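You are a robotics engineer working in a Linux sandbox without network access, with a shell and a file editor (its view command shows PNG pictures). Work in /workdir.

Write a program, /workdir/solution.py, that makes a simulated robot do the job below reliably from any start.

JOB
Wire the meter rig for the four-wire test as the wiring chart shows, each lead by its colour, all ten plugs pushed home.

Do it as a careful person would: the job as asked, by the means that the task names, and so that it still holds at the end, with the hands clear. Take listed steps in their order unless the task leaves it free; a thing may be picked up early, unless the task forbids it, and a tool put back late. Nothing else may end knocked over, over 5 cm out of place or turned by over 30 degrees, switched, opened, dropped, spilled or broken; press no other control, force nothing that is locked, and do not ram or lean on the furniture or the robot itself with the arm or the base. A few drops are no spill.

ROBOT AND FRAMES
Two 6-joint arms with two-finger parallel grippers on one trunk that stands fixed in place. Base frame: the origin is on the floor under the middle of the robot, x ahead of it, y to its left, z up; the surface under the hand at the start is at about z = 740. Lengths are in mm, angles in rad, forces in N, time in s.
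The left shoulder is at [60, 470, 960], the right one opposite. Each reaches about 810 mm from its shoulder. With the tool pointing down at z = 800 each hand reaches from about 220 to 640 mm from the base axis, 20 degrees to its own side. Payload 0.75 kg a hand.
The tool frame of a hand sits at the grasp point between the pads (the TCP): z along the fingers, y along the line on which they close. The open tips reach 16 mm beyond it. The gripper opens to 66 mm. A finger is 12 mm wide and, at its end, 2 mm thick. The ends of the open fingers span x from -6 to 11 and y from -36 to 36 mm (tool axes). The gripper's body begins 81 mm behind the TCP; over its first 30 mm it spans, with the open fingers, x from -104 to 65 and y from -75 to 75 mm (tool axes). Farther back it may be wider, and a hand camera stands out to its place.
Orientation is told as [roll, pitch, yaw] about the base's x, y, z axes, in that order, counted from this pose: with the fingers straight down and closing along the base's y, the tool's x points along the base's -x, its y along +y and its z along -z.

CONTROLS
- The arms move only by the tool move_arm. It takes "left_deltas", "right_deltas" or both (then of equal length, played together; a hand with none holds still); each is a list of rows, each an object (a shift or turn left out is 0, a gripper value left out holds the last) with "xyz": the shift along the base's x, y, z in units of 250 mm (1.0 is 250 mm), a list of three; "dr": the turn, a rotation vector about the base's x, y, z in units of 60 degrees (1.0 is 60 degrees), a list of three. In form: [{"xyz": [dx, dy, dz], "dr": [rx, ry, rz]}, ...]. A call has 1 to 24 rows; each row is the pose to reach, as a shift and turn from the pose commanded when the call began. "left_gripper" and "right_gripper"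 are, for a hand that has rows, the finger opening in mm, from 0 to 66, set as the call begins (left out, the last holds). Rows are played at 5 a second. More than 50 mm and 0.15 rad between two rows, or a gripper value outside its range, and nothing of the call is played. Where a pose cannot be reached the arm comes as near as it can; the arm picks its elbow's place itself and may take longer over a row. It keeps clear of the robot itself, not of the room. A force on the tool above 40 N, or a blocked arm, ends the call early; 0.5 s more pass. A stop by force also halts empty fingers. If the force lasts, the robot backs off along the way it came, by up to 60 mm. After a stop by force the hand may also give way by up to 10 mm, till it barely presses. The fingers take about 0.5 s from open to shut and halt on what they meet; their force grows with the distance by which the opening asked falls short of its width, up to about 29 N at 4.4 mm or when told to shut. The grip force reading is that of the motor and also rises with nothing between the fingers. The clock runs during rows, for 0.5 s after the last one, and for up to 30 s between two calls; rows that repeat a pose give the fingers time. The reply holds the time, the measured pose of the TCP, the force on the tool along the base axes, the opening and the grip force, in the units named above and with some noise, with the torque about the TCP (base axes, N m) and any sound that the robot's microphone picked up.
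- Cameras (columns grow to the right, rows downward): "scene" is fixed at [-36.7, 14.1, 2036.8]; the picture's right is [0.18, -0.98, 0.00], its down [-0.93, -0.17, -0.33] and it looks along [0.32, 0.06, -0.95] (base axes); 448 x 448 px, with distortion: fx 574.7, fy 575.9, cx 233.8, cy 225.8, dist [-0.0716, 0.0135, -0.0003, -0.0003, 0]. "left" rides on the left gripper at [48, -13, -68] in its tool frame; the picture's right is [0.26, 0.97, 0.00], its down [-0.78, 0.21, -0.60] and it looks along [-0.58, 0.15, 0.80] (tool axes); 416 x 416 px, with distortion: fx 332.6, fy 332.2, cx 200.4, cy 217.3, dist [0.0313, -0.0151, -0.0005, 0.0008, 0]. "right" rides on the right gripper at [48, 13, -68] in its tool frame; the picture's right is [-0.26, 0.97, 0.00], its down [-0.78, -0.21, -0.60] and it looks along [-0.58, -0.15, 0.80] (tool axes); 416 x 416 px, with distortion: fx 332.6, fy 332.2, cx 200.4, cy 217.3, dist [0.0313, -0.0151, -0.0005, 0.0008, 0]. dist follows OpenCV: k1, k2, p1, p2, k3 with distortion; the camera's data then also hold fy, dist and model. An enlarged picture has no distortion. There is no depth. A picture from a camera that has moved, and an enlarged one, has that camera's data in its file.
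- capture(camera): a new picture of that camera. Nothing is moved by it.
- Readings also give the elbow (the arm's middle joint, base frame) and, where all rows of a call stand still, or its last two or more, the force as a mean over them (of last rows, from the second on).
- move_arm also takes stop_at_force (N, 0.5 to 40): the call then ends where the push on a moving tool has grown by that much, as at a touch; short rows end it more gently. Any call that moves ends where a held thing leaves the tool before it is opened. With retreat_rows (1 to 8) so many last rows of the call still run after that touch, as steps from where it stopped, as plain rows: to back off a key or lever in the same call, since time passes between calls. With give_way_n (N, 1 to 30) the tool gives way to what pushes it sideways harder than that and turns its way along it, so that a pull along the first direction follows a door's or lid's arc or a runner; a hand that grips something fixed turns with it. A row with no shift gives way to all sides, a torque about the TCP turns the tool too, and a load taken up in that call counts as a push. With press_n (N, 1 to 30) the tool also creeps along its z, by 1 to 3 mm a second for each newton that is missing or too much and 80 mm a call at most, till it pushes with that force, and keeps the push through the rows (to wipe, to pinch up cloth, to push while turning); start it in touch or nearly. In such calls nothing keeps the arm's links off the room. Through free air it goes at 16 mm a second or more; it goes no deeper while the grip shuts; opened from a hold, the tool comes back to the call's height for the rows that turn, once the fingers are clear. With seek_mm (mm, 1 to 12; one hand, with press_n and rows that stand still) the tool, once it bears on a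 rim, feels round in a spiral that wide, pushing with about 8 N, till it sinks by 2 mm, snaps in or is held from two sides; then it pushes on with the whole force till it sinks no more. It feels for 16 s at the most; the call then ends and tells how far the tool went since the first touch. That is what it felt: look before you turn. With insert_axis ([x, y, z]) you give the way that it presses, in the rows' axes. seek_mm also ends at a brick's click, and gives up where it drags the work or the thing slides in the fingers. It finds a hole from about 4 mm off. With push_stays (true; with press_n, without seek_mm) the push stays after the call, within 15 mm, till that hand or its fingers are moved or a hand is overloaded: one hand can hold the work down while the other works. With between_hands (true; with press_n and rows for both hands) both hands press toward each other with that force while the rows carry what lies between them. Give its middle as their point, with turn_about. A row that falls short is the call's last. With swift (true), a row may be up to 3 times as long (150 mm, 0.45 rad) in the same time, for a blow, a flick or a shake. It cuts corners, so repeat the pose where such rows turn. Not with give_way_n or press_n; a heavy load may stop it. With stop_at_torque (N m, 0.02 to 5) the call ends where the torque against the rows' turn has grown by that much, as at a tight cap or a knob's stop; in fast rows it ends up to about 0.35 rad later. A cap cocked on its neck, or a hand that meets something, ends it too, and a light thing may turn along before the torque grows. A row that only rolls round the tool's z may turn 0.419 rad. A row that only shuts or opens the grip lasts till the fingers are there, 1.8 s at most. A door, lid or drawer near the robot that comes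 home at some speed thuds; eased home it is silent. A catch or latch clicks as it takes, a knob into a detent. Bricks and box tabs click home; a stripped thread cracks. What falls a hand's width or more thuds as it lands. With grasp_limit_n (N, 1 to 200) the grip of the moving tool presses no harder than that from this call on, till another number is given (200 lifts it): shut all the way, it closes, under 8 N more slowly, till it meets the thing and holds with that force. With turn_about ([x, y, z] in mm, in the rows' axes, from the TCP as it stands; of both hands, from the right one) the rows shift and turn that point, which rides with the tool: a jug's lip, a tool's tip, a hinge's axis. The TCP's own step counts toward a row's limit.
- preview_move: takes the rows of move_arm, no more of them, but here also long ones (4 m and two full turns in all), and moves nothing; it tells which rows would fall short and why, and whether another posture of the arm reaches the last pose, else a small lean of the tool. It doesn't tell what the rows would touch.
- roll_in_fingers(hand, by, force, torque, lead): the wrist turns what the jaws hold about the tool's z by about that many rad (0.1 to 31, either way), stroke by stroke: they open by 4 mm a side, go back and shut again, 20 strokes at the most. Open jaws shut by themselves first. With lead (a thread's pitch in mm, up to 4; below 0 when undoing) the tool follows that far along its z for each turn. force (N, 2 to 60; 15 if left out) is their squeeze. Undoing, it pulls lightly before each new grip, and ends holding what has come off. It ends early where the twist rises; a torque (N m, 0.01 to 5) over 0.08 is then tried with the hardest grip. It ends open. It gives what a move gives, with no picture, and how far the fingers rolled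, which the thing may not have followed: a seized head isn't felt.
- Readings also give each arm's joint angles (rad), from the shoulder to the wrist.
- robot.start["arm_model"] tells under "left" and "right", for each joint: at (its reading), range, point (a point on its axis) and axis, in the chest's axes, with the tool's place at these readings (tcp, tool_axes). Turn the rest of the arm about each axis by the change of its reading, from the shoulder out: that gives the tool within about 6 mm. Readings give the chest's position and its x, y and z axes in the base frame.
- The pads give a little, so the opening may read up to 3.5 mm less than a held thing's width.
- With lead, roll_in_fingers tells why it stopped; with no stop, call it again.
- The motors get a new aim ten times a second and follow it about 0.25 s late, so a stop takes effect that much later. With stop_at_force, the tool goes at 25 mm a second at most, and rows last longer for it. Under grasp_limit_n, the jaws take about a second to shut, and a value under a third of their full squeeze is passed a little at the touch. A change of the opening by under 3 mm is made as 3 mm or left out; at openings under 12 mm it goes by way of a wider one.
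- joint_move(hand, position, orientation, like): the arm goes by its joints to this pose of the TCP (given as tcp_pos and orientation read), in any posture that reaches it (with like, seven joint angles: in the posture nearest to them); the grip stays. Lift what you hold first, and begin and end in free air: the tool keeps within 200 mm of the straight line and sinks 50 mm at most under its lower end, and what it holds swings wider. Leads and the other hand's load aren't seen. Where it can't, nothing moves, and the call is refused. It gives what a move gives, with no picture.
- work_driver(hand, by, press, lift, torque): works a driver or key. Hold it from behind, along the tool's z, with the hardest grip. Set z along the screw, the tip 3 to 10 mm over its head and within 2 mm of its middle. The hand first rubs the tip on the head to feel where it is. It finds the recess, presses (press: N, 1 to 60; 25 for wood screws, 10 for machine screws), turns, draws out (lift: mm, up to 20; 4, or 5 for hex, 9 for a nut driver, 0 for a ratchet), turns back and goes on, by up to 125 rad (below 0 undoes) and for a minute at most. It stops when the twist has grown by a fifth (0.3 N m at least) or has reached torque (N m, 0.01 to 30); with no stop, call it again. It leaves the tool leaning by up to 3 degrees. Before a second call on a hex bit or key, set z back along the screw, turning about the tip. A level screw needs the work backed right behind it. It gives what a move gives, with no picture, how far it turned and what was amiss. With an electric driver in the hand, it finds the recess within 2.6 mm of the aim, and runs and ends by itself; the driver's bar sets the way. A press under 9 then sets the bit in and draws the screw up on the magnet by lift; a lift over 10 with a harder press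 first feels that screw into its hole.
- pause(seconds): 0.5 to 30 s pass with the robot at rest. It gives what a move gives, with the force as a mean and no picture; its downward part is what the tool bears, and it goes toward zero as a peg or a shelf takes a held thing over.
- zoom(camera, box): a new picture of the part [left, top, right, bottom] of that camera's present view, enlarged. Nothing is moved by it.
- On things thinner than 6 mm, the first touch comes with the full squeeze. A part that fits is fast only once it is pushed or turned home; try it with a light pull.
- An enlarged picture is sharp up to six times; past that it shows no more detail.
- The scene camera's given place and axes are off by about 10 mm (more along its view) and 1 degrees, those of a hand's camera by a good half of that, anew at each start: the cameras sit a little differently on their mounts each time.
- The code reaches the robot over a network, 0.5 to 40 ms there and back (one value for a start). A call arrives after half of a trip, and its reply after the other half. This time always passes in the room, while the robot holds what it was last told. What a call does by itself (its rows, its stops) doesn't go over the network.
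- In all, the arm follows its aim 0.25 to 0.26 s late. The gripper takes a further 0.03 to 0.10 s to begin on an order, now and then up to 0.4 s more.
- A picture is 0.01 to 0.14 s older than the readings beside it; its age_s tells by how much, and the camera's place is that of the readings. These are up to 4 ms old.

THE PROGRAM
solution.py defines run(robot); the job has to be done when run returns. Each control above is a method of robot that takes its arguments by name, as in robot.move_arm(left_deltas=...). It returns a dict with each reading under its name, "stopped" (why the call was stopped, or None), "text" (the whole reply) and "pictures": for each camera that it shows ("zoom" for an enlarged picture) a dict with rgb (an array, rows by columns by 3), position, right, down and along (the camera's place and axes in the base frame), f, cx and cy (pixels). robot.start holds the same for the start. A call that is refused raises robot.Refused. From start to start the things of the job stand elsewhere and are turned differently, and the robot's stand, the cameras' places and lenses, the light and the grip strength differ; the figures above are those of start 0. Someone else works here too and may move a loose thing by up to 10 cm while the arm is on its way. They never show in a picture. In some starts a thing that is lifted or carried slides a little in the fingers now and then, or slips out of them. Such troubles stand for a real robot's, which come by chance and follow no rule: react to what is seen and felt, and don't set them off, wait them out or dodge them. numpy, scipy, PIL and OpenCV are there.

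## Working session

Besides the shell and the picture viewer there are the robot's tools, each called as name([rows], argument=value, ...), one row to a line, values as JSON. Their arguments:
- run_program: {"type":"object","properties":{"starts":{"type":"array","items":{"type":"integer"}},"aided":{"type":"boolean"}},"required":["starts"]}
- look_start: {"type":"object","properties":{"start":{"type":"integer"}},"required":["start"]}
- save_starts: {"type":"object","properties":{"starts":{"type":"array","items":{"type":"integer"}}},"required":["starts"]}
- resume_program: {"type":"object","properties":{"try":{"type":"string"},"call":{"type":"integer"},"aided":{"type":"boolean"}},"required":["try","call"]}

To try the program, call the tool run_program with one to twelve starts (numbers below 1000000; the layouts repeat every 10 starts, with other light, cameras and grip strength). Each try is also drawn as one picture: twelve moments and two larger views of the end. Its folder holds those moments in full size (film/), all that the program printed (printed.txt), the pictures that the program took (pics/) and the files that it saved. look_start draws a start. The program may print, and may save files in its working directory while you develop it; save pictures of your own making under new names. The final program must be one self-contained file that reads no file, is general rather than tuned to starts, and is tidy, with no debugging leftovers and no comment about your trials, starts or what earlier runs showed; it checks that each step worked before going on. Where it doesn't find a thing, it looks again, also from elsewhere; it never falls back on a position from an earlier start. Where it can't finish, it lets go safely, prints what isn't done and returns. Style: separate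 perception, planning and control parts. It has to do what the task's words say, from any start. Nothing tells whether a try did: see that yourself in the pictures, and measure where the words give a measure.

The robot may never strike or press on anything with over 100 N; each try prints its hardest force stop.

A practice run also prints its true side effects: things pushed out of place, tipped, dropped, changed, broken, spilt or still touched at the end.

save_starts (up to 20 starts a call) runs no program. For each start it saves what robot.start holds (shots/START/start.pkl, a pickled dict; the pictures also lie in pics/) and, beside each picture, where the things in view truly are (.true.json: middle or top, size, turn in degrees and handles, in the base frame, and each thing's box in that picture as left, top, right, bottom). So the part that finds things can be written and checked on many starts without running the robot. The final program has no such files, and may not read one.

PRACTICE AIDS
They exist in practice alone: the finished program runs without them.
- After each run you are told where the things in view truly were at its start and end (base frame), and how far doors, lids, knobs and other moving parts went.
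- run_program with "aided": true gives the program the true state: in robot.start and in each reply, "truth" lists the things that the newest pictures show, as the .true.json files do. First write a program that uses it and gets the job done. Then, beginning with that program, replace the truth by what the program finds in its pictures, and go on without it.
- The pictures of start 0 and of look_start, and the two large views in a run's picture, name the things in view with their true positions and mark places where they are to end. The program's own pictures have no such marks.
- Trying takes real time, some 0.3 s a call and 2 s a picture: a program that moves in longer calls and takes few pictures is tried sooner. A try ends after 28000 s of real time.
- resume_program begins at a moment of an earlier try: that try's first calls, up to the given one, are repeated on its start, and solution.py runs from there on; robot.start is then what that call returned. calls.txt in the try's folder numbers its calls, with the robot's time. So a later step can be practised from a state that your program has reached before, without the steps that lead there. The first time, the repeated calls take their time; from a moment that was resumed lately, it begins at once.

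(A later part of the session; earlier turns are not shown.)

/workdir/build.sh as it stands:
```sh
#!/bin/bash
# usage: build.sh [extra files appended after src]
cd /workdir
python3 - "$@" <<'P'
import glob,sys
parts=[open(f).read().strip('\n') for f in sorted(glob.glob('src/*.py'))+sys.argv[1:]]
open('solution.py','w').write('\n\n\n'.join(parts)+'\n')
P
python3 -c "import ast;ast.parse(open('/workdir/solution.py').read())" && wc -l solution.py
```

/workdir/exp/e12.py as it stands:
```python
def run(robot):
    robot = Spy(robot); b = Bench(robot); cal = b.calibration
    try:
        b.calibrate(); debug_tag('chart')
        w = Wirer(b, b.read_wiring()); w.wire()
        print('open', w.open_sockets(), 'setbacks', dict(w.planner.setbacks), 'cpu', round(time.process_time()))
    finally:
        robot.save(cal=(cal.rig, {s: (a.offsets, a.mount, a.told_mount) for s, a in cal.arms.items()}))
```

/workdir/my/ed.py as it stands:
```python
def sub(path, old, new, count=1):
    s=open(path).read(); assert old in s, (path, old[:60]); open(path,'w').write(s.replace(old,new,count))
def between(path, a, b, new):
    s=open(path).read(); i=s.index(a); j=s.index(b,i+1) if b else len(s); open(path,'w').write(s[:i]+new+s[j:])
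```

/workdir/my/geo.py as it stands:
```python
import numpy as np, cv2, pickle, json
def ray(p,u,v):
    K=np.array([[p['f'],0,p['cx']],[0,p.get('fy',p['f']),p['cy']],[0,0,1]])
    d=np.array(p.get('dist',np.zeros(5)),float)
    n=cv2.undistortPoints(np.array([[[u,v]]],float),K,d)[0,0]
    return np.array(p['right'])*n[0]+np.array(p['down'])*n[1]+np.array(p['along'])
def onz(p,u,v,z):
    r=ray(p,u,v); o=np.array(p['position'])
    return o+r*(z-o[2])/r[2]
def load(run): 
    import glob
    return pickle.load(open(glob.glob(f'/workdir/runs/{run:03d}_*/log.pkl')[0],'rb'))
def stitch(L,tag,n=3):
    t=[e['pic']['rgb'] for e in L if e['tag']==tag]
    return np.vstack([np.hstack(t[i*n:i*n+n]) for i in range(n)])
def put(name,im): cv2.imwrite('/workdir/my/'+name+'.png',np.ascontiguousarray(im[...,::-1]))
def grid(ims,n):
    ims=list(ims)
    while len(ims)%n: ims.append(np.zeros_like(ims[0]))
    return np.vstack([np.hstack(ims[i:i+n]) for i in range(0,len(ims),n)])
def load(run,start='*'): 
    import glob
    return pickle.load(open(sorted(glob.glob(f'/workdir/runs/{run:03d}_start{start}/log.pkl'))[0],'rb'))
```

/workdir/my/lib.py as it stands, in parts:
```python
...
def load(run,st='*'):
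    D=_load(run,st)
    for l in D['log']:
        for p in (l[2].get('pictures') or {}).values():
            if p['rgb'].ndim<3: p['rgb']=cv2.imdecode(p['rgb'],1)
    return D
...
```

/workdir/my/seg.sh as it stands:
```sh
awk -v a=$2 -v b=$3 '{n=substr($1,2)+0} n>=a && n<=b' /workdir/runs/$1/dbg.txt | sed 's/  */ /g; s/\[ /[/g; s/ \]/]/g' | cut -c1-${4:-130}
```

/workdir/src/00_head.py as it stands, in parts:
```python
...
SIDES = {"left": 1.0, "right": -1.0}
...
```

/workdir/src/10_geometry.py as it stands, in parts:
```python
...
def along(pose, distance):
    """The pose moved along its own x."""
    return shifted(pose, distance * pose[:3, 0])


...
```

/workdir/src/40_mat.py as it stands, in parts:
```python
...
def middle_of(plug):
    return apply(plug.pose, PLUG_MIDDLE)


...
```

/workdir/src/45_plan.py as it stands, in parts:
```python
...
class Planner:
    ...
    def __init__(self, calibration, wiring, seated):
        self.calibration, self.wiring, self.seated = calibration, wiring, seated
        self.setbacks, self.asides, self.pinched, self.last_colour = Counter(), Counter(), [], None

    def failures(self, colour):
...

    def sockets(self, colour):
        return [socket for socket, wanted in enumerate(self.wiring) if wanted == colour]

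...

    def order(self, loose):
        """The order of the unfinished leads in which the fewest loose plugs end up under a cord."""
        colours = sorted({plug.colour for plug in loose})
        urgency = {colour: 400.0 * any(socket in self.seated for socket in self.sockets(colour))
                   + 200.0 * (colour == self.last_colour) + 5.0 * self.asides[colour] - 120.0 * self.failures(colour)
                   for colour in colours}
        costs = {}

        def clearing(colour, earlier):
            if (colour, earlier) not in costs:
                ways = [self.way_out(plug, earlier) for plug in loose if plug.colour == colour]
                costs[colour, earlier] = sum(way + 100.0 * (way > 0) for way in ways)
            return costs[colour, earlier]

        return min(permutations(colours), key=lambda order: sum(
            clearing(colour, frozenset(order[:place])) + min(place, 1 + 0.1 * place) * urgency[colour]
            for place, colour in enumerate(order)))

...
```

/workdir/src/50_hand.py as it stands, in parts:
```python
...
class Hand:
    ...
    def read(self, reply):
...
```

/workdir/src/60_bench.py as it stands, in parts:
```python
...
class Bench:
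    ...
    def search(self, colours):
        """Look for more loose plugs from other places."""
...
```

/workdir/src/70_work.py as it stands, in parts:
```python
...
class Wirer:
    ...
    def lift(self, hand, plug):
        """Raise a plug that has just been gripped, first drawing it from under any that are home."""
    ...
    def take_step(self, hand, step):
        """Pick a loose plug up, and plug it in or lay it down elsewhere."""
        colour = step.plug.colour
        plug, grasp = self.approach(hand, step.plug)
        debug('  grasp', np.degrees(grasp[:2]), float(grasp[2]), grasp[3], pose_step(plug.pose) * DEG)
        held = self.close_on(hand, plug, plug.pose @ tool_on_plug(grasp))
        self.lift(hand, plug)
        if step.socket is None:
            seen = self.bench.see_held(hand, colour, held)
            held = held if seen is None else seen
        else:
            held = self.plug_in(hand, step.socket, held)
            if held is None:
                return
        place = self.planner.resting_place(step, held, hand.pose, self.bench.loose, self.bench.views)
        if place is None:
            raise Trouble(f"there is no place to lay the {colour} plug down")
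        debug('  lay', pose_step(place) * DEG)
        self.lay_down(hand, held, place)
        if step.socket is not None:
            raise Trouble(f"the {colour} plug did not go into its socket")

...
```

View /workdir/my/show.png

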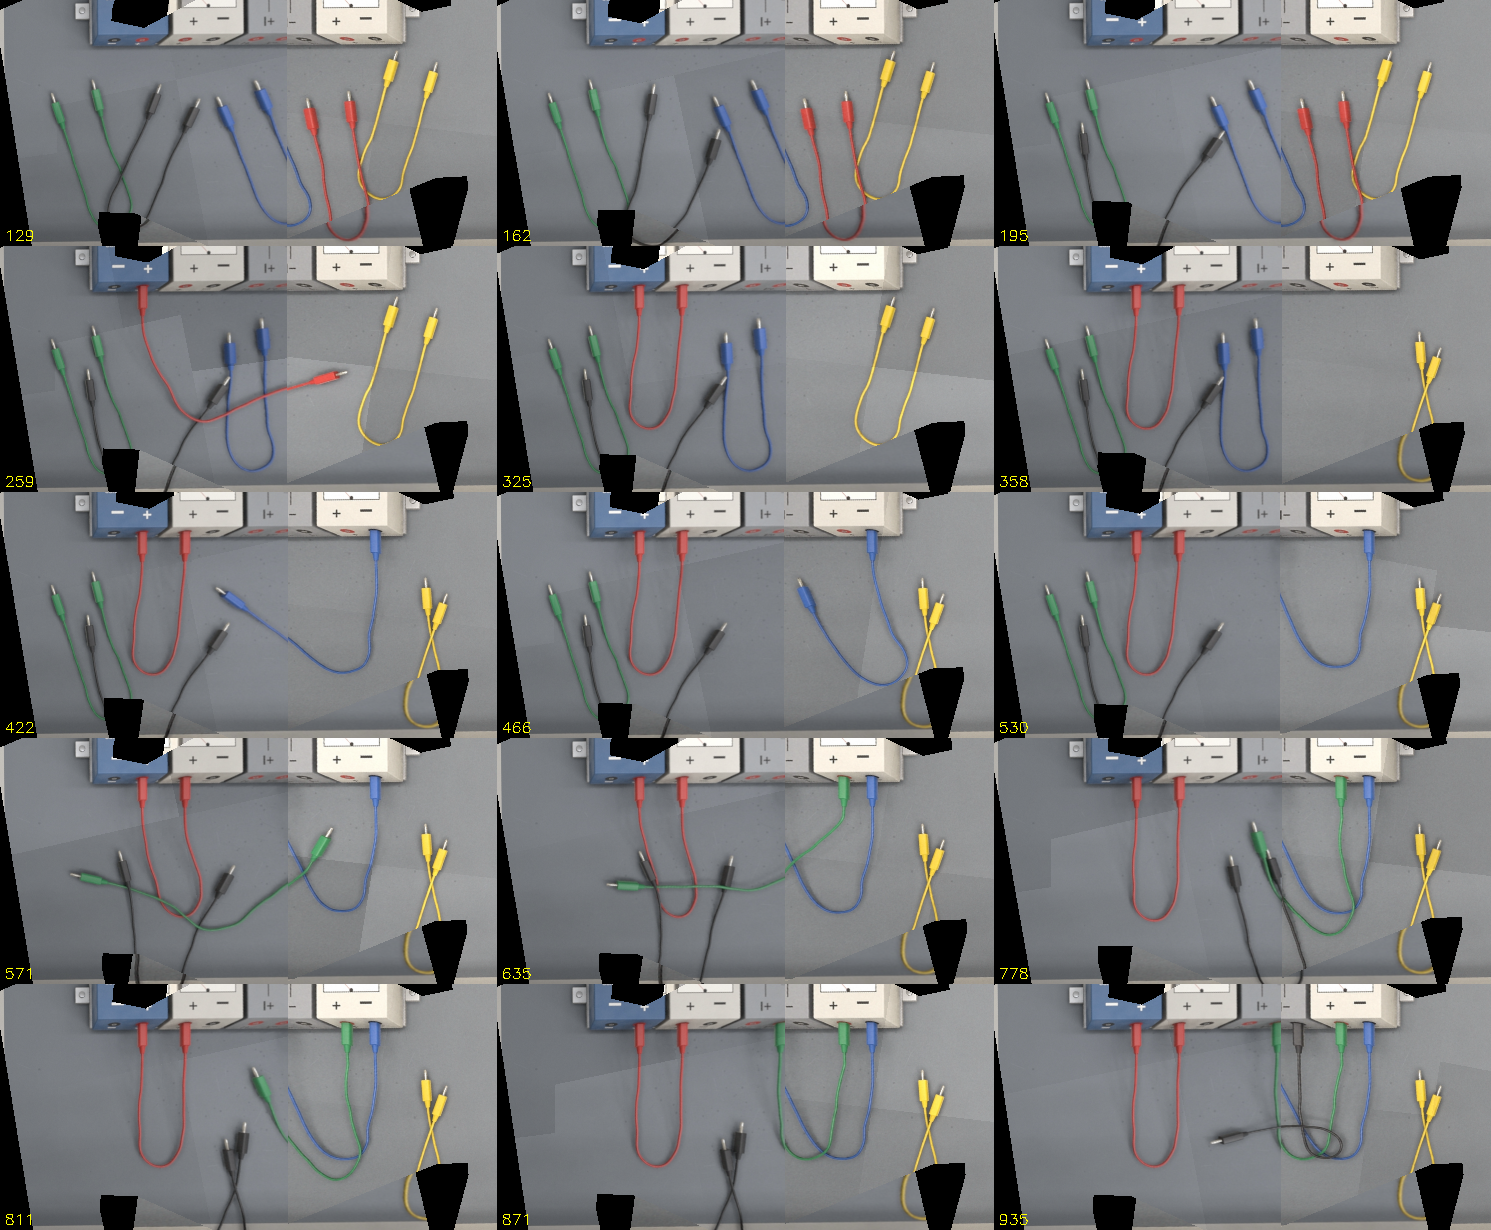

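```bash
cd /workdir && python3 - <<'P'
exec(open('my/ed.py').read())
sub('src/45_plan.py','''        self.setbacks, self.asides, self.pinched, self.last_colour = Counter(), Counter(), [], None
''','''        self.setbacks, self.asides, self.layers = Counter(), Counter(), Counter()
        self.pinched, self.last_colour = [], None
''')
sub('src/45_plan.py','''    def sockets(self, colour):''','''    def note_moved(self, colour):
        self.layers[colour] = max(self.layers.values(), default=0) + 1

    def sockets(self, colour):''')
sub('src/45_plan.py','''    def order(self, loose):
        """The order of the unfinished leads in which the fewest loose plugs end up under a cord."""
        colours = sorted({plug.colour for plug in loose})
''','''    def lies_on(self, upper, lower, loose):
        """Whether one loose lead was laid down across another, which would then drag it along."""
        above, below = ([middle_of(plug)[1] for plug in loose if plug.colour == colour] for colour in (upper, lower))
        return self.layers[upper] > self.layers[lower] and min(above) < max(below) and min(below) < max(above)

    def order(self, loose):
        """The order of the unfinished leads in which they get least in each other's way."""
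        colours = sorted({plug.colour for plug in loose})
''')
sub('src/45_plan.py','''                costs[colour, earlier] = sum(way + 100.0 * (way > 0) for way in ways)
''','''                costs[colour, earlier] = (sum(way + 100.0 * (way > 0) for way in ways)
                                          + 350.0 * sum(self.lies_on(colour, lower, loose) for lower in earlier))
''')
sub('src/70_work.py','''        self.lift(hand, plug)
''','''        self.planner.note_moved(colour)
        self.lift(hand, plug)
''')
P
./build.sh exp/spy.py exp/e12.py
```

```text
2075 solution.py
```

run_program(starts=[11,12,16,14,15,18], aided=true)

```text
start 11: the program ran to its end; ended at 1209 s after 1406 calls; force stops 0; side effects: none; picture: runs/025_start11/film.png
truly, at the start (base frame, mm): black patch lead middle [334.0, 277.0, 742.0]; black plug middle [459.0, 277.0, 746.0], turned -105.0 degrees; black plug middle [443.0, 215.0, 746.0], turned -105.0 degrees; red patch lead middle [301.0, 11.0, 744.0]; red plug middle [430.0, -5.0, 746.0], turned -110.0 degrees; red plug middle [399.0, -61.0, 746.0], turned -112.0 degrees; yellow patch lead middle [334.0, -150.0, 742.0]; yellow plug middle [459.0, -162.0, 746.0], turned -110.0 degrees; yellow plug middle [436.0, -222.0, 746.0], turned -110.0 degrees; green patch lead middle [359.0, 362.0, 742.0]; green plug middle [479.0, 400.0, 746.0], turned -87.0 degrees; green plug middle [482.0, 336.0, 746.0], turned -87.0 degrees; blue patch lead middle [295.0, 38.0, 744.0]; blue plug middle [381.0, 127.0, 746.0], turned -57.0 degrees; blue plug middle [415.0, 76.0, 746.0], turned -61.0 degrees
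truly, at the end (base frame, mm): black patch lead middle [447.0, 153.0, 776.0]; black plug middle [502.0, -9.0, 774.0], turned -90.0 degrees; black plug middle [502.0, 315.0, 774.0], turned -89.0 degrees; red patch lead middle [413.0, 183.0, 768.0]; red plug middle [501.0, 275.0, 774.0], turned -90.0 degrees; red plug middle [502.0, 213.0, 774.0], turned -90.0 degrees; yellow patch lead middle [383.0, 142.0, 756.0]; yellow plug middle [502.0, 173.0, 774.0], turned -90.0 degrees; yellow plug middle [502.0, 111.0, 774.0], turned -90.0 degrees; green patch lead middle [386.0, 0.0, 759.0]; green plug middle [502.0, 71.0, 774.0], turned -88.0 degrees; green plug middle [502.0, -71.0, 774.0], turned -90.0 degrees; blue patch lead middle [386.0, -37.0, 762.0]; blue plug middle [502.0, 31.0, 774.0], turned -90.0 degrees; blue plug middle [502.0, -111.0, 774.0], turned -91.0 degrees; steel bridge middle [355.0, -435.0, 745.0], turned -86.0 degrees
open [] setbacks {} cpu 79

start 12: the program ran to its end; ended at 1899 s after 2034 calls; force stops 3, the hardest at 40 N; side effects: none; picture: runs/025_start12/film.png
truly, at the start (base frame, mm): black patch lead middle [312.0, 97.0, 743.0]; black plug middle [408.0, 177.0, 746.0], turned -62.0 degrees; black plug middle [436.0, 120.0, 746.0], turned -71.0 degrees; red patch lead middle [280.0, -133.0, 742.0]; red plug middle [377.0, -53.0, 746.0], turned -66.0 degrees; red plug middle [404.0, -112.0, 746.0], turned -66.0 degrees; yellow patch lead middle [362.0, -91.0, 747.0]; yellow plug middle [486.0, -104.0, 746.0], turned -113.0 degrees; yellow plug middle [461.0, -163.0, 746.0], turned -113.0 degrees; green patch lead middle [337.0, 279.0, 742.0]; green plug middle [451.0, 331.0, 746.0], turned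 -80.0 degrees; green plug middle [462.0, 268.0, 746.0], turned -80.0 degrees; blue patch lead middle [296.0, 20.0, 743.0]; blue plug middle [414.0, 56.0, 746.0], turned -87.0 degrees; blue plug middle [420.0, -7.0, 746.0], turned -90.0 degrees; wiring chart middle [764.0, 87.0, 873.0], turned -94.0 degrees
truly, at the end (base frame, mm): black patch lead middle [430.0, 105.0, 772.0]; black plug middle [501.0, 265.0, 774.0], turned 90.0 degrees; black plug middle [502.0, -58.0, 774.0], turned 89.0 degrees; red patch lead middle [387.0, 190.0, 751.0]; red plug middle [502.0, 225.0, 774.0], turned -91.0 degrees; red plug middle [502.0, 163.0, 774.0], turned -90.0 degrees; yellow patch lead middle [426.0, 103.0, 759.0]; yellow plug middle [502.0, 123.0, 774.0], turned -91.0 degrees; yellow plug middle [502.0, 61.0, 774.0], turned -90.0 degrees; green patch lead middle [425.0, 0.0, 767.0]; green plug middle [500.0, 21.0, 774.0], turned -90.0 degrees; green plug middle [502.0, -121.0, 774.0], turned -91.0 degrees; blue patch lead middle [386.0, -87.0, 755.0]; blue plug middle [502.0, -19.0, 774.0], turned -89.0 degrees; blue plug middle [502.0, -161.0, 774.0], turned -90.0 degrees; steel bridge middle [355.0, -485.0, 745.0], turned -86.0 degrees
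open [] setbacks {} cpu 154

start 16: the program ran to its end; ended at 958 s after 1065 calls; force stops 0; side effects: none; picture: runs/025_start16/film.png
truly, at the start (base frame, mm): black patch lead middle [296.0, 127.0, 742.0]; black plug middle [398.0, 199.0, 746.0], turned -69.0 degrees; black plug middle [420.0, 140.0, 746.0], turned -69.0 degrees; red patch lead middle [257.0, -133.0, 742.0]; red plug middle [354.0, -53.0, 746.0], turned -65.0 degrees; red plug middle [380.0, -111.0, 746.0], turned -65.0 degrees; yellow patch lead middle [321.0, -291.0, 742.0]; yellow plug middle [401.0, -194.0, 746.0], turned -54.0 degrees; yellow plug middle [438.0, -246.0, 746.0], turned -54.0 degrees; green patch lead middle [259.0, 314.0, 742.0]; green plug middle [384.0, 330.0, 746.0], turned -98.0 degrees; green plug middle [375.0, 266.0, 746.0], turned -98.0 degrees; blue patch lead middle [270.0, 76.0, 744.0]; blue plug middle [394.0, 98.0, 746.0], turned -94.0 degrees; blue plug middle [388.0, 35.0, 746.0], turned -95.0 degrees
truly, at the end (base frame, mm): black patch lead middle [392.0, 92.0, 765.0]; black plug middle [452.0, -59.0, 774.0], turned -89.0 degrees; black plug middle [452.0, 265.0, 774.0], turned -89.0 degrees; red patch lead middle [333.0, 198.0, 754.0]; red plug middle [452.0, 225.0, 774.0], turned -90.0 degrees; red plug middle [452.0, 163.0, 774.0], turned -90.0 degrees; yellow patch lead middle [389.0, 23.0, 765.0]; yellow plug middle [452.0, 123.0, 774.0], turned -90.0 degrees; yellow plug middle [452.0, 61.0, 774.0], turned -90.0 degrees; green patch lead middle [404.0, -12.0, 767.0]; green plug middle [452.0, -121.0, 774.0], turned -90.0 degrees; green plug middle [452.0, 21.0, 774.0], turned -87.0 degrees; blue patch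 lead middle [336.0, -85.0, 757.0]; blue plug middle [452.0, -19.0, 774.0], turned -91.0 degrees; blue plug middle [452.0, -161.0, 774.0], turned -90.0 degrees
open [] setbacks {} cpu 68

start 14: the program ran to its end; ended at 926 s after 1074 calls; force stops 1, the hardest at 40 N; side effects: none; picture: runs/025_start14/film.png
truly, at the start (base frame, mm): black patch lead middle [286.0, 156.0, 742.0]; black plug middle [400.0, 178.0, 746.0], turned -94.0 degrees; black plug middle [412.0, 136.0, 746.0], turned -94.0 degrees; red patch lead middle [287.0, -59.0, 742.0]; red plug middle [403.0, -12.0, 746.0], turned -83.0 degrees; red plug middle [411.0, -76.0, 746.0], turned -83.0 degrees; yellow patch lead middle [382.0, -252.0, 742.0]; yellow plug middle [488.0, -185.0, 746.0], turned -72.0 degrees; yellow plug middle [508.0, -246.0, 746.0], turned -72.0 degrees; green patch lead middle [351.0, 254.0, 742.0]; green plug middle [467.0, 300.0, 746.0], turned -81.0 degrees; green plug middle [476.0, 237.0, 746.0], turned -88.0 degrees; blue patch lead middle [361.0, 30.0, 742.0]; blue plug middle [481.0, 67.0, 746.0], turned -88.0 degrees; blue plug middle [483.0, 3.0, 746.0], turned -88.0 degrees; wiring chart middle [771.0, 28.0, 873.0], turned -98.0 degrees
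truly, at the end (base frame, mm): black patch lead middle [426.0, 104.0, 765.0]; black plug middle [502.0, 265.0, 774.0], turned -90.0 degrees; black plug middle [502.0, -59.0, 774.0], turned -90.0 degrees; red patch lead middle [383.0, 190.0, 755.0]; red plug middle [502.0, 225.0, 774.0], turned -90.0 degrees; red plug middle [502.0, 163.0, 774.0], turned -90.0 degrees; yellow patch lead middle [383.0, 94.0, 757.0]; yellow plug middle [502.0, 123.0, 774.0], turned -90.0 degrees; yellow plug middle [502.0, 62.0, 774.0], turned -91.0 degrees; green patch lead middle [392.0, -39.0, 767.0]; green plug middle [502.0, -121.0, 774.0], turned -90.0 degrees; green plug middle [502.0, 21.0, 774.0], turned 90.0 degrees; blue patch lead middle [386.0, -87.0, 756.0]; blue plug middle [502.0, -19.0, 774.0], turned -90.0 degrees; blue plug middle [502.0, -161.0, 774.0], turned -90.0 degrees
open [] setbacks {} cpu 63

start 15: the program ran to its end; ended at 894 s after 1048 calls; force stops 0; side effects: none; picture: runs/025_start15/film.png
truly, at the start (base frame, mm): black patch lead middle [302.0, 220.0, 742.0]; black plug middle [425.0, 197.0, 746.0], turned -116.0 degrees; black plug middle [397.0, 139.0, 746.0], turned -116.0 degrees; red patch lead middle [291.0, -21.0, 744.0]; red plug middle [412.0, -47.0, 746.0], turned -115.0 degrees; red plug middle [386.0, -106.0, 746.0], turned -117.0 degrees; yellow patch lead middle [415.0, -204.0, 742.0]; yellow plug middle [540.0, -218.0, 746.0], turned -111.0 degrees; yellow plug middle [517.0, -278.0, 746.0], turned -111.0 degrees; green patch lead middle [269.0, 313.0, 742.0]; green plug middle [394.0, 324.0, 746.0], turned -100.0 degrees; green plug middle [383.0, 261.0, 746.0], turned -100.0 degrees; blue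 patch lead middle [335.0, 49.0, 744.0]; blue plug middle [463.0, 66.0, 746.0], turned -97.0 degrees; blue plug middle [449.0, 4.0, 746.0], turned -100.0 degrees; wiring chart middle [739.0, 44.0, 873.0], turned -90.0 degrees
truly, at the end (base frame, mm): black patch lead middle [427.0, 105.0, 761.0]; black plug middle [502.0, 265.0, 774.0], turned -90.0 degrees; black plug middle [502.0, -58.0, 774.0], turned -91.0 degrees; red patch lead middle [437.0, 120.0, 760.0]; red plug middle [502.0, 225.0, 774.0], turned -89.0 degrees; red plug middle [502.0, 163.0, 774.0], turned -89.0 degrees; yellow patch lead middle [383.0, 95.0, 757.0]; yellow plug middle [502.0, 123.0, 774.0], turned -90.0 degrees; yellow plug middle [502.0, 62.0, 774.0], turned -91.0 degrees; green patch lead middle [386.0, -46.0, 756.0]; green plug middle [502.0, 21.0, 774.0], turned -90.0 degrees; green plug middle [502.0, -121.0, 774.0], turned -90.0 degrees; blue patch lead middle [433.0, -42.0, 763.0]; blue plug middle [502.0, -19.0, 774.0], turned -90.0 degrees; blue plug middle [502.0, -160.0, 774.0], turned -91.0 degrees; steel bridge middle [355.0, -485.0, 745.0], turned -86.0 degrees
open [] setbacks {} cpu 61

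start 18: the program ran to its end; ended at 1400 s after 1499 calls; force stops 1, the hardest at 40 N; side effects: none; picture: runs/025_start18/film.png
truly, at the start (base frame, mm): black patch lead middle [347.0, 202.0, 742.0]; black plug middle [462.0, 251.0, 746.0], turned -82.0 degrees; black plug middle [472.0, 188.0, 746.0], turned -82.0 degrees; red patch lead middle [316.0, -114.0, 742.0]; red plug middle [431.0, -62.0, 746.0], turned -80.0 degrees; red plug middle [441.0, -126.0, 746.0], turned -80.0 degrees; yellow patch lead middle [379.0, -222.0, 742.0]; yellow plug middle [504.0, -215.0, 746.0], turned -102.0 degrees; yellow plug middle [491.0, -277.0, 746.0], turned -102.0 degrees; green patch lead middle [371.0, 287.0, 742.0]; green plug middle [472.0, 361.0, 746.0], turned -69.0 degrees; green plug middle [495.0, 301.0, 746.0], turned -69.0 degrees; blue patch lead middle [284.0, 96.0, 742.0]; blue plug middle [410.0, 92.0, 746.0], turned -107.0 degrees; blue plug middle [391.0, 30.0, 746.0], turned -107.0 degrees; wiring chart middle [752.0, 120.0, 873.0], turned -81.0 degrees
truly, at the end (base frame, mm): black patch lead middle [457.0, 90.0, 773.0]; black plug middle [502.0, -59.0, 774.0], turned -91.0 degrees; black plug middle [501.0, 264.0, 774.0], turned -89.0 degrees; red patch lead middle [460.0, 108.0, 778.0]; red plug middle [502.0, 224.0, 774.0], turned -88.0 degrees; red plug middle [502.0, 163.0, 774.0], turned -90.0 degrees; yellow patch lead middle [383.0, 84.0, 756.0]; yellow plug middle [502.0, 123.0, 774.0], turned -90.0 degrees; yellow plug middle [502.0, 61.0, 774.0], turned -90.0 degrees; green patch lead middle [386.0, -45.0, 757.0]; green plug middle [502.0, 21.0, 774.0], turned -90.0 degrees; green plug middle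 [502.0, -121.0, 774.0], turned -90.0 degrees; blue patch lead middle [387.0, -90.0, 757.0]; blue plug middle [502.0, -19.0, 774.0], turned -90.0 degrees; blue plug middle [502.0, -161.0, 774.0], turned -90.0 degrees
open [] setbacks {} cpu 137
```

```bash
cd /workdir; cat > my/sum.py <<'P'
import sys,re,glob
for d in sorted(glob.glob(f'/workdir/runs/{int(sys.argv[1]):03d}_start*')):
    if len(sys.argv)>2 and d.split('start')[-1] not in sys.argv[2:]: continue
    out=[]
    for l in open(d+'/dbg.txt'):
        n=l.split(']')[0][1:]
        m=re.search(r'STEP (\w+) (\w+) \[.*?\] \((\w+), .(\w)',l)
        if m: out.append(f"\n  {n}" *(len(out)%14==0 or 0)+f" {'AGAIN ' if m[1]=='push_again' else ''}{'K' if m[2]=='black' else m[2][0].upper()}{'>' if m[3]=='None' else m[3]}{m[4]}")
        elif 'STEP tug' in l: out.append(f" TUG({l.split()[3]}@{n})")
        elif 'TROUBLE' in l: out[-1]+=f"[{n}:{re.sub(r'the |plug ','',l.split('TROUBLE')[1].strip())[:34]}]"
        elif 'pushed' in l: out[-1]+=('' if 'snap' in l else f'(jam{n})')+('(STOP)' if 'STOP' in l else '')+('(pop)' if 'pop' in l else '')
        elif '  rim' in l: out[-1]+='(rim)'
    print(d.split('/')[-1],''.join(out))
P
python3 my/sum.py 25; grep -E 'seated green' runs/025_start12/dbg.txt | cut -c1-110
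```

```text
025_start11 
  127 R1l B>l R2l B>l[304:fingers do not get down to blue pl] B>l B9r B6l G>l G8r G5l Y>r Y3l Y>r Y4l
  845 K0l(jam907)(jam936)(jam962)(jam1015)(jam1053)(jam1092)(jam1145)(jam1179)(jam1207) K>l[1283:left arm was stopped: stopped in r] K>l K7r
025_start12 
  127 K>l R1l(jam228)(jam263)(jam298) AGAIN R1l(jam355)(jam391)(jam416)(jam478)(jam509)(jam540) AGAIN R1l(jam601)(jam633)(jam661) AGAIN R1l R2l B9r B6l[888:blue did not go into its socket] K>r B6r K>l G>l G8r G5l
  1199 Y>l K>l K>l K7r K0l(jam1433) Y4l[1488:fingers do not get down to yellow ] Y4l[1518:left arm was stopped: stopped in r] Y4l(rim) TUG(yellow@1652)[1666:something holds left hand back] Y3l[1689:fingers shut to 1.3 mm instead of ] Y3l[1722:something holds left hand back] Y3l(jam1798) AGAIN R1l(jam1889)(STOP)(jam1925)(jam1955)(STOP)(pop)
025_start14 
  127 G>l K>l R1l R2l Y>r B9r B6l(jam481)(STOP)(jam496) K0l K>l K7r G>l G8r G5l Y>r
  896 Y3l Y>r Y4l
025_start15 
  127 K>l R1l R2l B>l B6l B9r G>l G8r G5l K0l K>l K7r(rim) Y>r Y3l
  934 Y>r Y4l
025_start16 
  127 K>l R1l R2l Y>r B9r B6l G>l K0l G>l G8r G5l Y>r Y3l Y4r[859:yellow did not go into its socket]
  871 Y4l K>l K7r
025_start18 
  127 R1l R2l(rim)(rim) B9r B6l(jam424)(STOP) G>l G8r G5l(rim) Y>r Y3l(rim)(rim)(rim)(rim)[803:yellow did not go into its socket] Y3l Y>r Y4l K0l K>l[1083:something holds left hand back]
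  1097 K7r[1125:black did not go into its socket] K7r[1174:black did not go into its socket] K7r[1220:black did not go into its socket] TUG(black@1257) K7r[1329:black did not go into its socket][1332:2 right arm was stopped: stopped i] K>l[1358:pictures do not agree on how black] K>l K7r
[1127]   seated green 0.9 [-0.05 -0.1  -0.52 10.43  1.57  0.26] 0.96
[1190]   seated green 0.91 [ -0.05   0.29  -0.49 -30.77   2.54  -1.13] 0.97
[1840]   seated green 0.96 [ -1.33  -0.16  -0.27 -21.3    1.9    0.16] 0.96
[1845]   seated green 0.92 [-0.47  0.26 -0.46 10.48  1.89 -0.29] 0.96
[2024]   seated green 0.96 [ -1.49  -0.18  -0.31 -20.99   1.83   0.21] 0.97
[2029]   seated green 0.93 [ 0.08  0.04 -0.51 10.5   1.89 -0.7 ] 0.97
```

```bash
cd /workdir && cat my/ins.py | head -30; sh my/seg.sh 025_start11 860 937 125 | awk '{ if ($2=="enter" && NR%3) next; print }' | head -70
```

```text
import re,sys,glob
for f in sorted(sum((glob.glob(f'/workdir/runs/{int(a):03d}_start*/dbg.txt') for a in sys.argv[1:]),[])):
    cur=[]; print(f.split('/')[-2],end=''); ent=0
    for l in open(f):
        m=re.search(r'push (-?[\d.]+) N (-?[\d.]+) \[(.*?)\] \[(.*?)\](?:.* T\S+ (p\S+) (w\S+))?',l)
        if 'STEP' in l: print('\n',l.split()[0],re.sub(r"[' ]|take_step|\[.*\]|, \(\)",'',l.split('STEP')[1].strip())[:28],end=':')
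        if 'TROUBLE' in l: print(' !'+l.split('TROUBLE')[1][:60].strip(),end='')
        if ' rim' in l: print(' RIM',end='')
        if m: cur.append((float(m[1]),float(m[2]),m[3].split(),m[5] or '',m[6] or ''))
        if 'pushed' in l and cur:
            mid=([x for x in cur if x[1]>15] or cur[-2:])[0]; c=cur[-2:][0]
            print(f' | {"ok" if "snap" in l else "NO"} s{l.split("sways")[1].strip()[:7].replace(" None","")} {cur[0][3]}{cur[0][4]}>{mid[3]}{mid[4]}>{c[3]}{c[4]} N{c[1]:.0f}',end=''); cur=[]
    print()
[860] held (86, 0.76, array([1.6 , -0.04, -0.48, -0.68, -1.62, -0.53])) 10.9
[869] held (99, 0.88, array([0.26, 0.02, -0.2 , -0.16, -0.34, -0.57])) 10.9
[873] enter -17.4 N 0.0 [0.3 0.35] [-11.8 4.4 3.5] T483,315,774 p-1 w1
[876] enter -11.9 N 0.5 [0.07 -1.22] [-10.8 3.5 2.3] T488,315,773 p-1 w1
[878] push -9.9 N 2.0 [0.13 0.53 0.] [-13.6 4.3 2.6] T490,314,774 p-1 w1
[879] push -9.6 N 1.7 [-0.28 1.33 -0.01] [-13.3 4.7 1.8] T490,314,774 p-1 w1
[880] push -8.9 N 3.7 [0.35 0.43 -0.4] [-15.3 4.1 2.7] T491,315,774 p0 w1
[881] push -8.9 N 3.1 [1.74 3.93 -0.35] [-14.7 2.7 -0.8] T491,315,774 p0 w1
[882] push -8.8 N 5.5 [-1.23 2.92 -0.02] [-17.1 5.7 0.2] T491,314,774 p1 w1
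[883] push -8.5 N 6.2 [-0.62 2.62 -0.04] [-17.8 5.1 0.5] T491,314,775 p1 w1
[884] push -8.3 N 7.6 [-0.7 3.02 -0.15] [-19.2 5.2 0.1] T492,314,775 p1 w1
[885] push -5.7 N 6.8 [0.39 4.22 0.37] [-18.4 4.1 -1.1] T494,314,775 p2 w1
[886] push -5.5 N 6.9 [-1.31 4.82 0.62] [-18.5 5.8 -1.7] T494,314,775 p3 w1
[887] push -4.7 N 8.7 [-0.59 3.42 0.92] [-20.3 5.1 -0.3] T495,314,775 p3 w1
[888] push -4.6 N 10.3 [-1.17 5.11 0.87] [-21.9 5.7 -2.] T495,314,775 p3 w1
[889] push -4.0 N 12.9 [-2.34 2.81 1.06] [-24.5 6.9 0.3] T496,314,775 p4 w1
[890] push -4.0 N 10.7 [-0.37 4.11 0.99] [-22.3 4.9 -1.] T496,314,776 p4 w1
[891] push -4.0 N 15.7 [-2.2 2.6 0.95] [-27.3 6.8 0.5] T496,314,776 p4 w1
[892] push -4.0 N 16.1 [-1.4 5.1 0.87] [-27.7 6. -2.] T496,314,776 p4 w1
[893] push -3.8 N 19.1 [-2.36 2.1 0.72] [-30.7 7. 1.] T496,314,776 p4 w1
[894] push -3.7 N 23.8 [-2.6 -0.11 0.37] [-35.4 7.3 3.2] T496,315,776 p4 w1
[895] push -3.5 N 14.1 [3.98 -4.5 -0.15] [-25.8 0.6 7.6] T496,315,775 p3 w1
[896] push -2.8 N 22.0 [-0.62 -4.11 -0.25] [-33.6 5.3 7.2] T497,315,775 p3 w1
[897] push -2.0 N 22.1 [-1.82 -3.61 -0.65] [-33.7 6.5 6.7] T497,315,775 p2 w1
[898] push -2.0 N 19.5 [-4.16 -0.4 -0.71] [-31. 8.8 3.5] T497,315,775 p2 w1
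[899] push -1.8 N 22.1 [-6.02 -3.21 -1.07] [-33.6 10.7 6.3] T497,314,775 p2 w2
[900] push -1.8 N 17.0 [-1.29 -4.4 -1.07] [-28.6 5.9 7.5] T498,314,775 p2 w2
[901] push -1.2 N 17.3 [0.32 -2.7 -1.28] [-28.9 4.3 5.8] T498,315,775 p2 w1
[902] push -0.8 N 20.8 [1.26 -2.11 -1.34] [-32.4 3.4 5.2] T498,315,775 p2 w0
[903] push 0.8 N 22.4 [-2.72 -0.21 -1.34] [-34. 7.4 3.3] T500,315,775 p2 w1
[904] push 1.1 N 21.8 [-3.63 -3.71 -1.56] [-33.4 8.3 6.8] T500,315,775 p1 w1
[905] push 1.2 N 24.1 [-5.4 -4.61 -2.03] [-35.6 10.1 7.7] T500,314,774 p1 w2
[906] push 1.3 N 12.1 [0.45 -6.39 -2.23] [-23.7 4.1 9.5] T500,314,774 p0 w2
[907] push 1.3 N 17.8 [-1.78 -5.1 -2.34] [-29.4 6.4 8.2] T500,314,774 p0 w2
[907] pushed N 17.8 [-29.4 6.4 8.2] 31.2 bend 1.77 sways 13 None
[914] push -3.2 N -1.7 [0.98 -1. 0.] [-7.6 3.3 3.2] T500,314,774 p0 w1
[915] push -3.2 N 1.9 [-0.28 -0.4 -0.02] [-11.2 4.6 2.6] T500,314,774 p0 w1
[916] push -3.2 N 3.2 [-0.56 0.49 -0.12] [-12.5 4.9 1.7] T500,314,774 p0 w1
[917] push -3.2 N 4.6 [-1.14 1.69 -0.17] [-13.9 5.5 0.5] T500,314,774 p1 w1
[918] push -3.1 N 8.5 [-1.29 0.38 -0.01] [-17.8 5.7 1.8] T500,315,774 p1 w1
[919] push -3.1 N 8.4 [-0.59 1.68 0.02] [-17.7 5. 0.5] T500,315,774 p1 w1
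[920] push -3.0 N 10.8 [-0.36 2.78 -0.02] [-20.1 4.8 -0.6] T500,315,775 p1 w1
[921] push -3.0 N 11.2 [-0.36 1.68 -0.17] [-20.5 4.8 0.5] T500,315,775 p2 w1
[922] push -3.2 N 11.5 [-1.06 3.38 -0.23] [-20.8 5.5 -1.2] T500,315,775 p2 w1
[923] push -3.2 N 12.4 [-1.44 3.18 -0.22] [-21.7 5.9 -1.] T500,315,775 p2 w1
[924] push -3.1 N 15.6 [-1.8 3.97 -0.27] [-24.9 6.3 -1.8] T500,315,775 p2 w1
[925] push -3.1 N 17.4 [-1.98 3.67 -0.42] [-26.7 6.5 -1.5] T500,315,775 p2 w1
[926] push -3.1 N 16.9 [-1.69 5.57 -0.55] [-26.2 6.2 -3.4] T500,315,775 p3 w1
[927] push -3.1 N 18.7 [-2.06 5.96 -0.85] [-28. 6.6 -3.8] T500,315,775 p3 w1
[928] push -3.0 N 21.0 [-1.14 6.46 -0.99] [-30.3 5.7 -4.3] T500,315,775 p3 w1
[929] push -2.9 N 24.3 [-0.89 2.25 -1.24] [-33.6 5.5 -0.1] T500,315,775 p3 w1
[930] push -2.9 N 14.8 [4.19 -2.13 -1.41] [-24.2 0.3 4.3] T500,315,775 p2 w1
[931] push -2.6 N 25.2 [-4.28 0.35 -1.6] [-34.4 8.9 1.8] T500,315,775 p2 w1
[932] push -2.7 N 14.0 [-1.82 -2.43 -1.63] [-23.3 6.3 4.6] T500,315,775 p2 w1
[933] push -2.4 N 23.8 [-6.8 -2.15 -1.8] [-33. 11.4 4.3] T500,314,775 p2 w2
[934] push -2.2 N 12.9 [-0.34 -4.63 -2.09] [-22.2 4.8 6.8] T500,314,774 p1 w2
[935] push -1.9 N 21.2 [-1.43 -4.14 -2.34] [-30.5 6. 6.3] T500,314,774 p1 w2
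[936] push -1.4 N 15.5 [3.5 -4.33 -3.14] [-24.9 1. 6.5] T500,314,774 p0 w1
[936] pushed N 15.5 [-24.9 1. 6.5] 25.8 bend 1.79 sways 8 None
```

```bash
cd /workdir && sh my/seg.sh 025_start12 175 300 125 | awk '{ if (($2=="enter"||$2=="push") && NR%3) next; print }' | head -60
```

```text
[176] held (95, 0.75, array([1.79, -0.18, 0.55, -2.04, 2.84, -0.69])) 10.9
[180] drag 12.0 [376. 66. 831.] [9.4 -12.7 -5.4]
[181] drag 16.0 [381. 101. 834.] [9.1 -12.5 -5.]
[182] drag 15.0 [384. 135. 834.] [8.7 -11.8 -5.8]
[183] drag 16.0 [390. 168. 834.] [9.3 -10.6 -6.4]
[184] drag 17.0 [396. 201. 835.] [10.2 -9.1 -5.7]
[185] drag 16.0 [409. 220. 834.] [-8.8 6.3 0.3]
[186] drag 16.0 [434. 219. 834.] [-9.2 6.3 1.6]
[187] drag 17.0 [434. 218. 810.] [1.4 -0.6 3.7]
[188] drag 17.0 [434. 219. 804.] [1.2 -1.1 3.5]
[189] held (95, 0.74, array([0.55, 0.08, -0.13, -2.35, -1.12, -0.53])) 10.9
[193] enter -18.7 N 0.0 [-0.33 0.24] [-9.3 5.8 2.4] T483,224,774 p-1 w1
[196] enter -13.4 N 0.4 [-0.61 0.15] [-10.2 6.9 2.6] T488,224,774 p-1 w1
[199] enter -11.1 N 3.0 [-0.13 -0.07] [-13.3 7.4 2.5] T491,225,773 p-1 w1
[201] push -9.1 N 6.9 [-1.98 -3.91 0.] [-15.9 8.3 6.1] T492,225,773 p-1 w1
[204] push -5.7 N 5.5 [-0.89 2.79 0.24] [-14.5 7.2 -0.6] T496,225,774 p-1 w0
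[207] push -4.6 N 9.9 [-2.08 1.28 1.01] [-18.9 8.4 0.9] T497,225,774 p1 w1
[210] push -3.9 N 13.9 [-3.96 -1.03 0.78] [-22.9 10.3 3.2] T497,225,775 p1 w1
[213] push -2.6 N 19.5 [-3.55 -1.74 0.52] [-28.5 9.9 3.9] T499,225,775 p2 w0
[216] push -1.0 N 22.6 [-4.94 -2.75 -0.21] [-31.6 11.3 4.9] T500,225,775 p1 w0
[219] push 0.9 N 20.5 [-2.25 -1.34 -0.81] [-29.5 8.6 3.5] T500,225,774 p0 w0
[222] push 1.2 N 23.8 [-6.24 -3.05 -1.43] [-32.8 12.6 5.2] T500,224,774 p0 w1
[225] push 2.6 N 24.9 [-4.04 -4.35 -2.33] [-33.9 10.4 6.5] T501,225,773 p-1 w1
[228] push 4.4 N 9.5 [3.13 -8.82 -2.54] [-18.6 3.2 11.] T501,225,773 p-2 w1
[228] pushed N 9.5 [-18.6 3.2 11.] 21.8 bend 1.68 sways 12 None
[236] push -2.7 N 2.2 [-1.59 -0.5 0.] [-12.4 7.3 3.2] T500,224,774 p-1 w1
[239] push -2.8 N 0.3 [1.6 3.8 -0.03] [-10.5 4.1 -1.1] T500,225,774 p0 w1
[242] push -2.9 N 7.8 [-1.48 1.88 -0.04] [-18. 7.2 0.8] T500,225,774 p1 w1
[245] push -2.6 N 13.8 [-3.87 1.97 -0.3] [-24. 9.6 0.7] T500,225,775 p1 w0
[248] push -2.4 N 16.5 [-0.96 1.67 -0.65] [-26.7 6.7 1.] T500,225,775 p2 w0
[251] push -2.4 N 19.4 [-2.45 6.76 -0.65] [-29.6 8.2 -4.1] T500,225,775 p2 w0
[254] push -2.3 N 19.3 [2.05 1.66 -1.11] [-29.5 3.7 1.] T500,225,775 p2 w0
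[257] push -1.5 N 24.3 [-7.44 0.35 -1.46] [-34.5 13.2 2.3] T500,225,775 p2 w1
[260] push -0.6 N 18.7 [0.85 -3.04 -1.93] [-28.9 4.9 5.7] T500,225,775 p1 w1
[263] push 1.0 N 26.0 [-8.53 -2.55 -2.81] [-36.2 14.3 5.2] T500,225,774 p0 w1
[263] pushed N 26.0 [-36.2 14.3 5.2] 39.3 bend 1.71 sways 10 None
[271] push -2.7 N 4.1 [-2.59 -2.11 -0.06] [-13.8 8.9 4.5] T499,224,774 p-1 w2
[274] push -2.7 N 5.6 [-2.89 -0.61 -0.27] [-15.3 9.2 3.] T499,224,774 p0 w2
[277] push -2.4 N 11.8 [-3.97 -1.02 -0.49] [-21.5 10.3 3.4] T499,224,774 p0 w2
[280] push -2.2 N 14.7 [-0.96 1.07 -0.59] [-24.4 7.3 1.3] T500,225,774 p1 w1
[283] push -2.1 N 16.7 [-2.06 3.87 -0.58] [-26.4 8.4 -1.5] T500,225,775 p2 w1
[286] push -2.0 N 20.9 [-3.05 5.96 -0.73] [-30.6 9.4 -3.6] T500,225,775 p2 w1
[289] push -2.0 N 22.8 [-4.04 0.85 -1.] [-32.5 10.4 1.5] T500,225,775 p2 w1
[292] push -1.5 N 17.1 [-1.36 -1.33 -1.12] [-26.8 7.7 3.7] T500,225,775 p2 w1
[295] push 0.1 N 25.4 [-5.84 -0.95 -2.38] [-35.1 12.2 3.3] T500,224,774 p0 w1
[298] push 1.0 N 19.2 [-1.95 -5.04 -2.62] [-28.9 8.3 7.4] T500,224,774 p0 w2
[298] pushed N 19.2 [-28.9 8.3 7.4] 31.0 bend 1.68 sways 12 None
```

```bash
cd /workdir && cat > my/forces.py <<'P'
import re,sys,glob,pickle,numpy as np
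for f in sorted(sum((glob.glob(f'/workdir/runs/{int(a):03d}_start*/dbg.txt') for a in sys.argv[1:]),[]),key=lambda f:int(f.split('start')[1].split('/')[0])%10):
    cur=[]; res={}; sock=None
    for l in open(f):
        m=re.search(r'STEP \w+ \w+ \[.*?\] \((\d), .(\w)',l)
        if m: sock=m[1]+m[2]
        m=re.search(r'push (-?[\d.]+) N (-?[\d.]+) \[(.*?)\] \[(.*?)\](?:.* T(\d+)\S+ p(\S+) w(\S+))?',l)
        if m: cur.append((float(m[1]),float(m[2]),m[5],m[6],m[7]))
        if 'pushed' in l and cur:
            if 'snap' in l:
                c=cur[-2:][0]; res.setdefault(sock,[]).append(f'{max(x[1] for x in cur):.0f}/{c[1]:.0f}@{c[2][-2:] if c[2] else ""}')
            else: res.setdefault(sock,[]).append('x'+(cur[-1][2] or '??')[-2:])
            cur=[]
    print(f.split('/')[-2],'  '.join(f'{k}:{",".join(v)}' for k,v in sorted(res.items())))
P
python3 my/forces.py 24 25; python3 - <<'P'
exec(open('my/lib.py').read())
for r,st in ((24,0),(24,1),(24,3),(24,7),(25,11),(25,12),(25,14),(25,15),(25,16),(25,18)):
    D=load(r,st)
    print(st,[np.median([o[f'{s}_finger_force'] for n,kw,o,t in D['log'] if n=='move_arm' and 10<o[f'{s}_finger_gap']<12]).round(1) for s in SIDES],[np.median([o[f'{s}_finger_gap'] for n,kw,o,t in D['log'] if n=='move_arm' and 10<o[f'{s}_finger_gap']<12]).round(1) for s in SIDES])
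P
```

```text
024_start0 0l:19/17@01  1l:18/18@98  2l:17/17@98  3l:19/19@98  4l:x98,x97,24/24@99  5l:x98,x98,x98,18/18@98  6r:20/20@99  7r:18/18@98  8r:22/22@99  9r:21/21@99
024_start1 0l:23/22@98  1l:23/21@99  2l:22/16@00  3l:20/20@98  4l:20/17@00  5l:18/18@98  6l:17/17@98  7r:23/14@99  8r:23/20@98  9r:26/26@98
025_start11 0l:x00,x00,x00,x00,x01,x00,x01,x01,x01,19/15@00  1l:22/18@00  2l:26/8@99  3l:20/12@01  4l:22/22@99  5l:20/20@98  6l:18/18@98  7r:16/16@99  8r:19/19@98  9r:22/14@01
025_start12 0l:x98,24/13@99  1l:x01,x00,x00,x96,x01,x00,x01,x01,x01,x01,x01,x01,24/22@01,x02,x03,x03,20/18@98  2l:20/20@98  3l:x98,19/19@98  4l:21/21@98  5l:18/18@98  6r:22/20@98  7r:16/16@98  8r:17/17@98  9r:17/13@00
024_start3 0l:16/13@00  1l:15/15@98  2l:12/2@00  3l:21/21@01  4l:18/2@01  5l:19/19@98  6r:21/20@98  7r:19/19@98  8r:22/16@98  9r:24/7@98
025_start14 0l:20/14@01  1l:24/18@98  2l:24/24@98  3l:23/23@98  4l:20/17@01  5l:19/19@98  6l:x98,x97,19/19@98  7r:21/21@99  8r:18/14@00  9r:16/16@98
025_start15 0l:27/16@98  1l:27/27@98  2l:22/22@99  3l:24/22@00  4l:21/21@98  5l:20/20@99  6l:18/18@98  7r:21/21@98  8r:21/21@98  9r:24/24@99
025_start16 0l:23/22@49  1l:18/16@50  2l:19/14@50  3l:17/17@48  4l:19/19@48  5l:21/20@49  6l:19/19@48  7r:17/13@50  8r:16/16@48  9r:16/16@48
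024_start7 0l:19/19@98  1l:20/20@98  2l:23/23@01  3l:20/20@98  4l:20/20@01  5l:20/20@98  6r:18/18@98  7r:16/16@98  8r:20/20@99  9r:17/17@98
025_start18 0l:25/18@97  1l:18/18@99  2l:20/20@99  3l:17/17@98  4l:18/18@98  5l:19/19@99  6l:x98,18/13@01  7r:18/18@98  8r:17/17@98  9r:17/13@00
0 [np.float64(29.0), np.float64(29.0)] [np.float64(10.8), np.float64(10.8)]
1 [np.float64(31.0), np.float64(31.0)] [np.float64(10.9), np.float64(10.9)]
3 [np.float64(30.0), np.float64(30.0)] [np.float64(10.9), np.float64(10.9)]
7 [np.float64(28.0), np.float64(28.0)] [np.float64(10.9), np.float64(10.9)]
11 [np.float64(27.0), np.float64(27.0)] [np.float64(10.9), np.float64(10.9)]
12 [np.float64(29.0), np.float64(29.0)] [np.float64(10.9), np.float64(10.9)]
14 [np.float64(33.0), np.float64(33.0)] [np.float64(10.8), np.float64(10.8)]
15 [np.float64(33.0), np.float64(33.0)] [np.float64(10.8), np.float64(10.8)]
16 [np.float64(33.0), np.float64(33.0)] [np.float64(10.8), np.float64(10.8)]
18 [np.float64(23.0), np.float64(23.0)] [np.float64(10.9), np.float64(10.9)]
```

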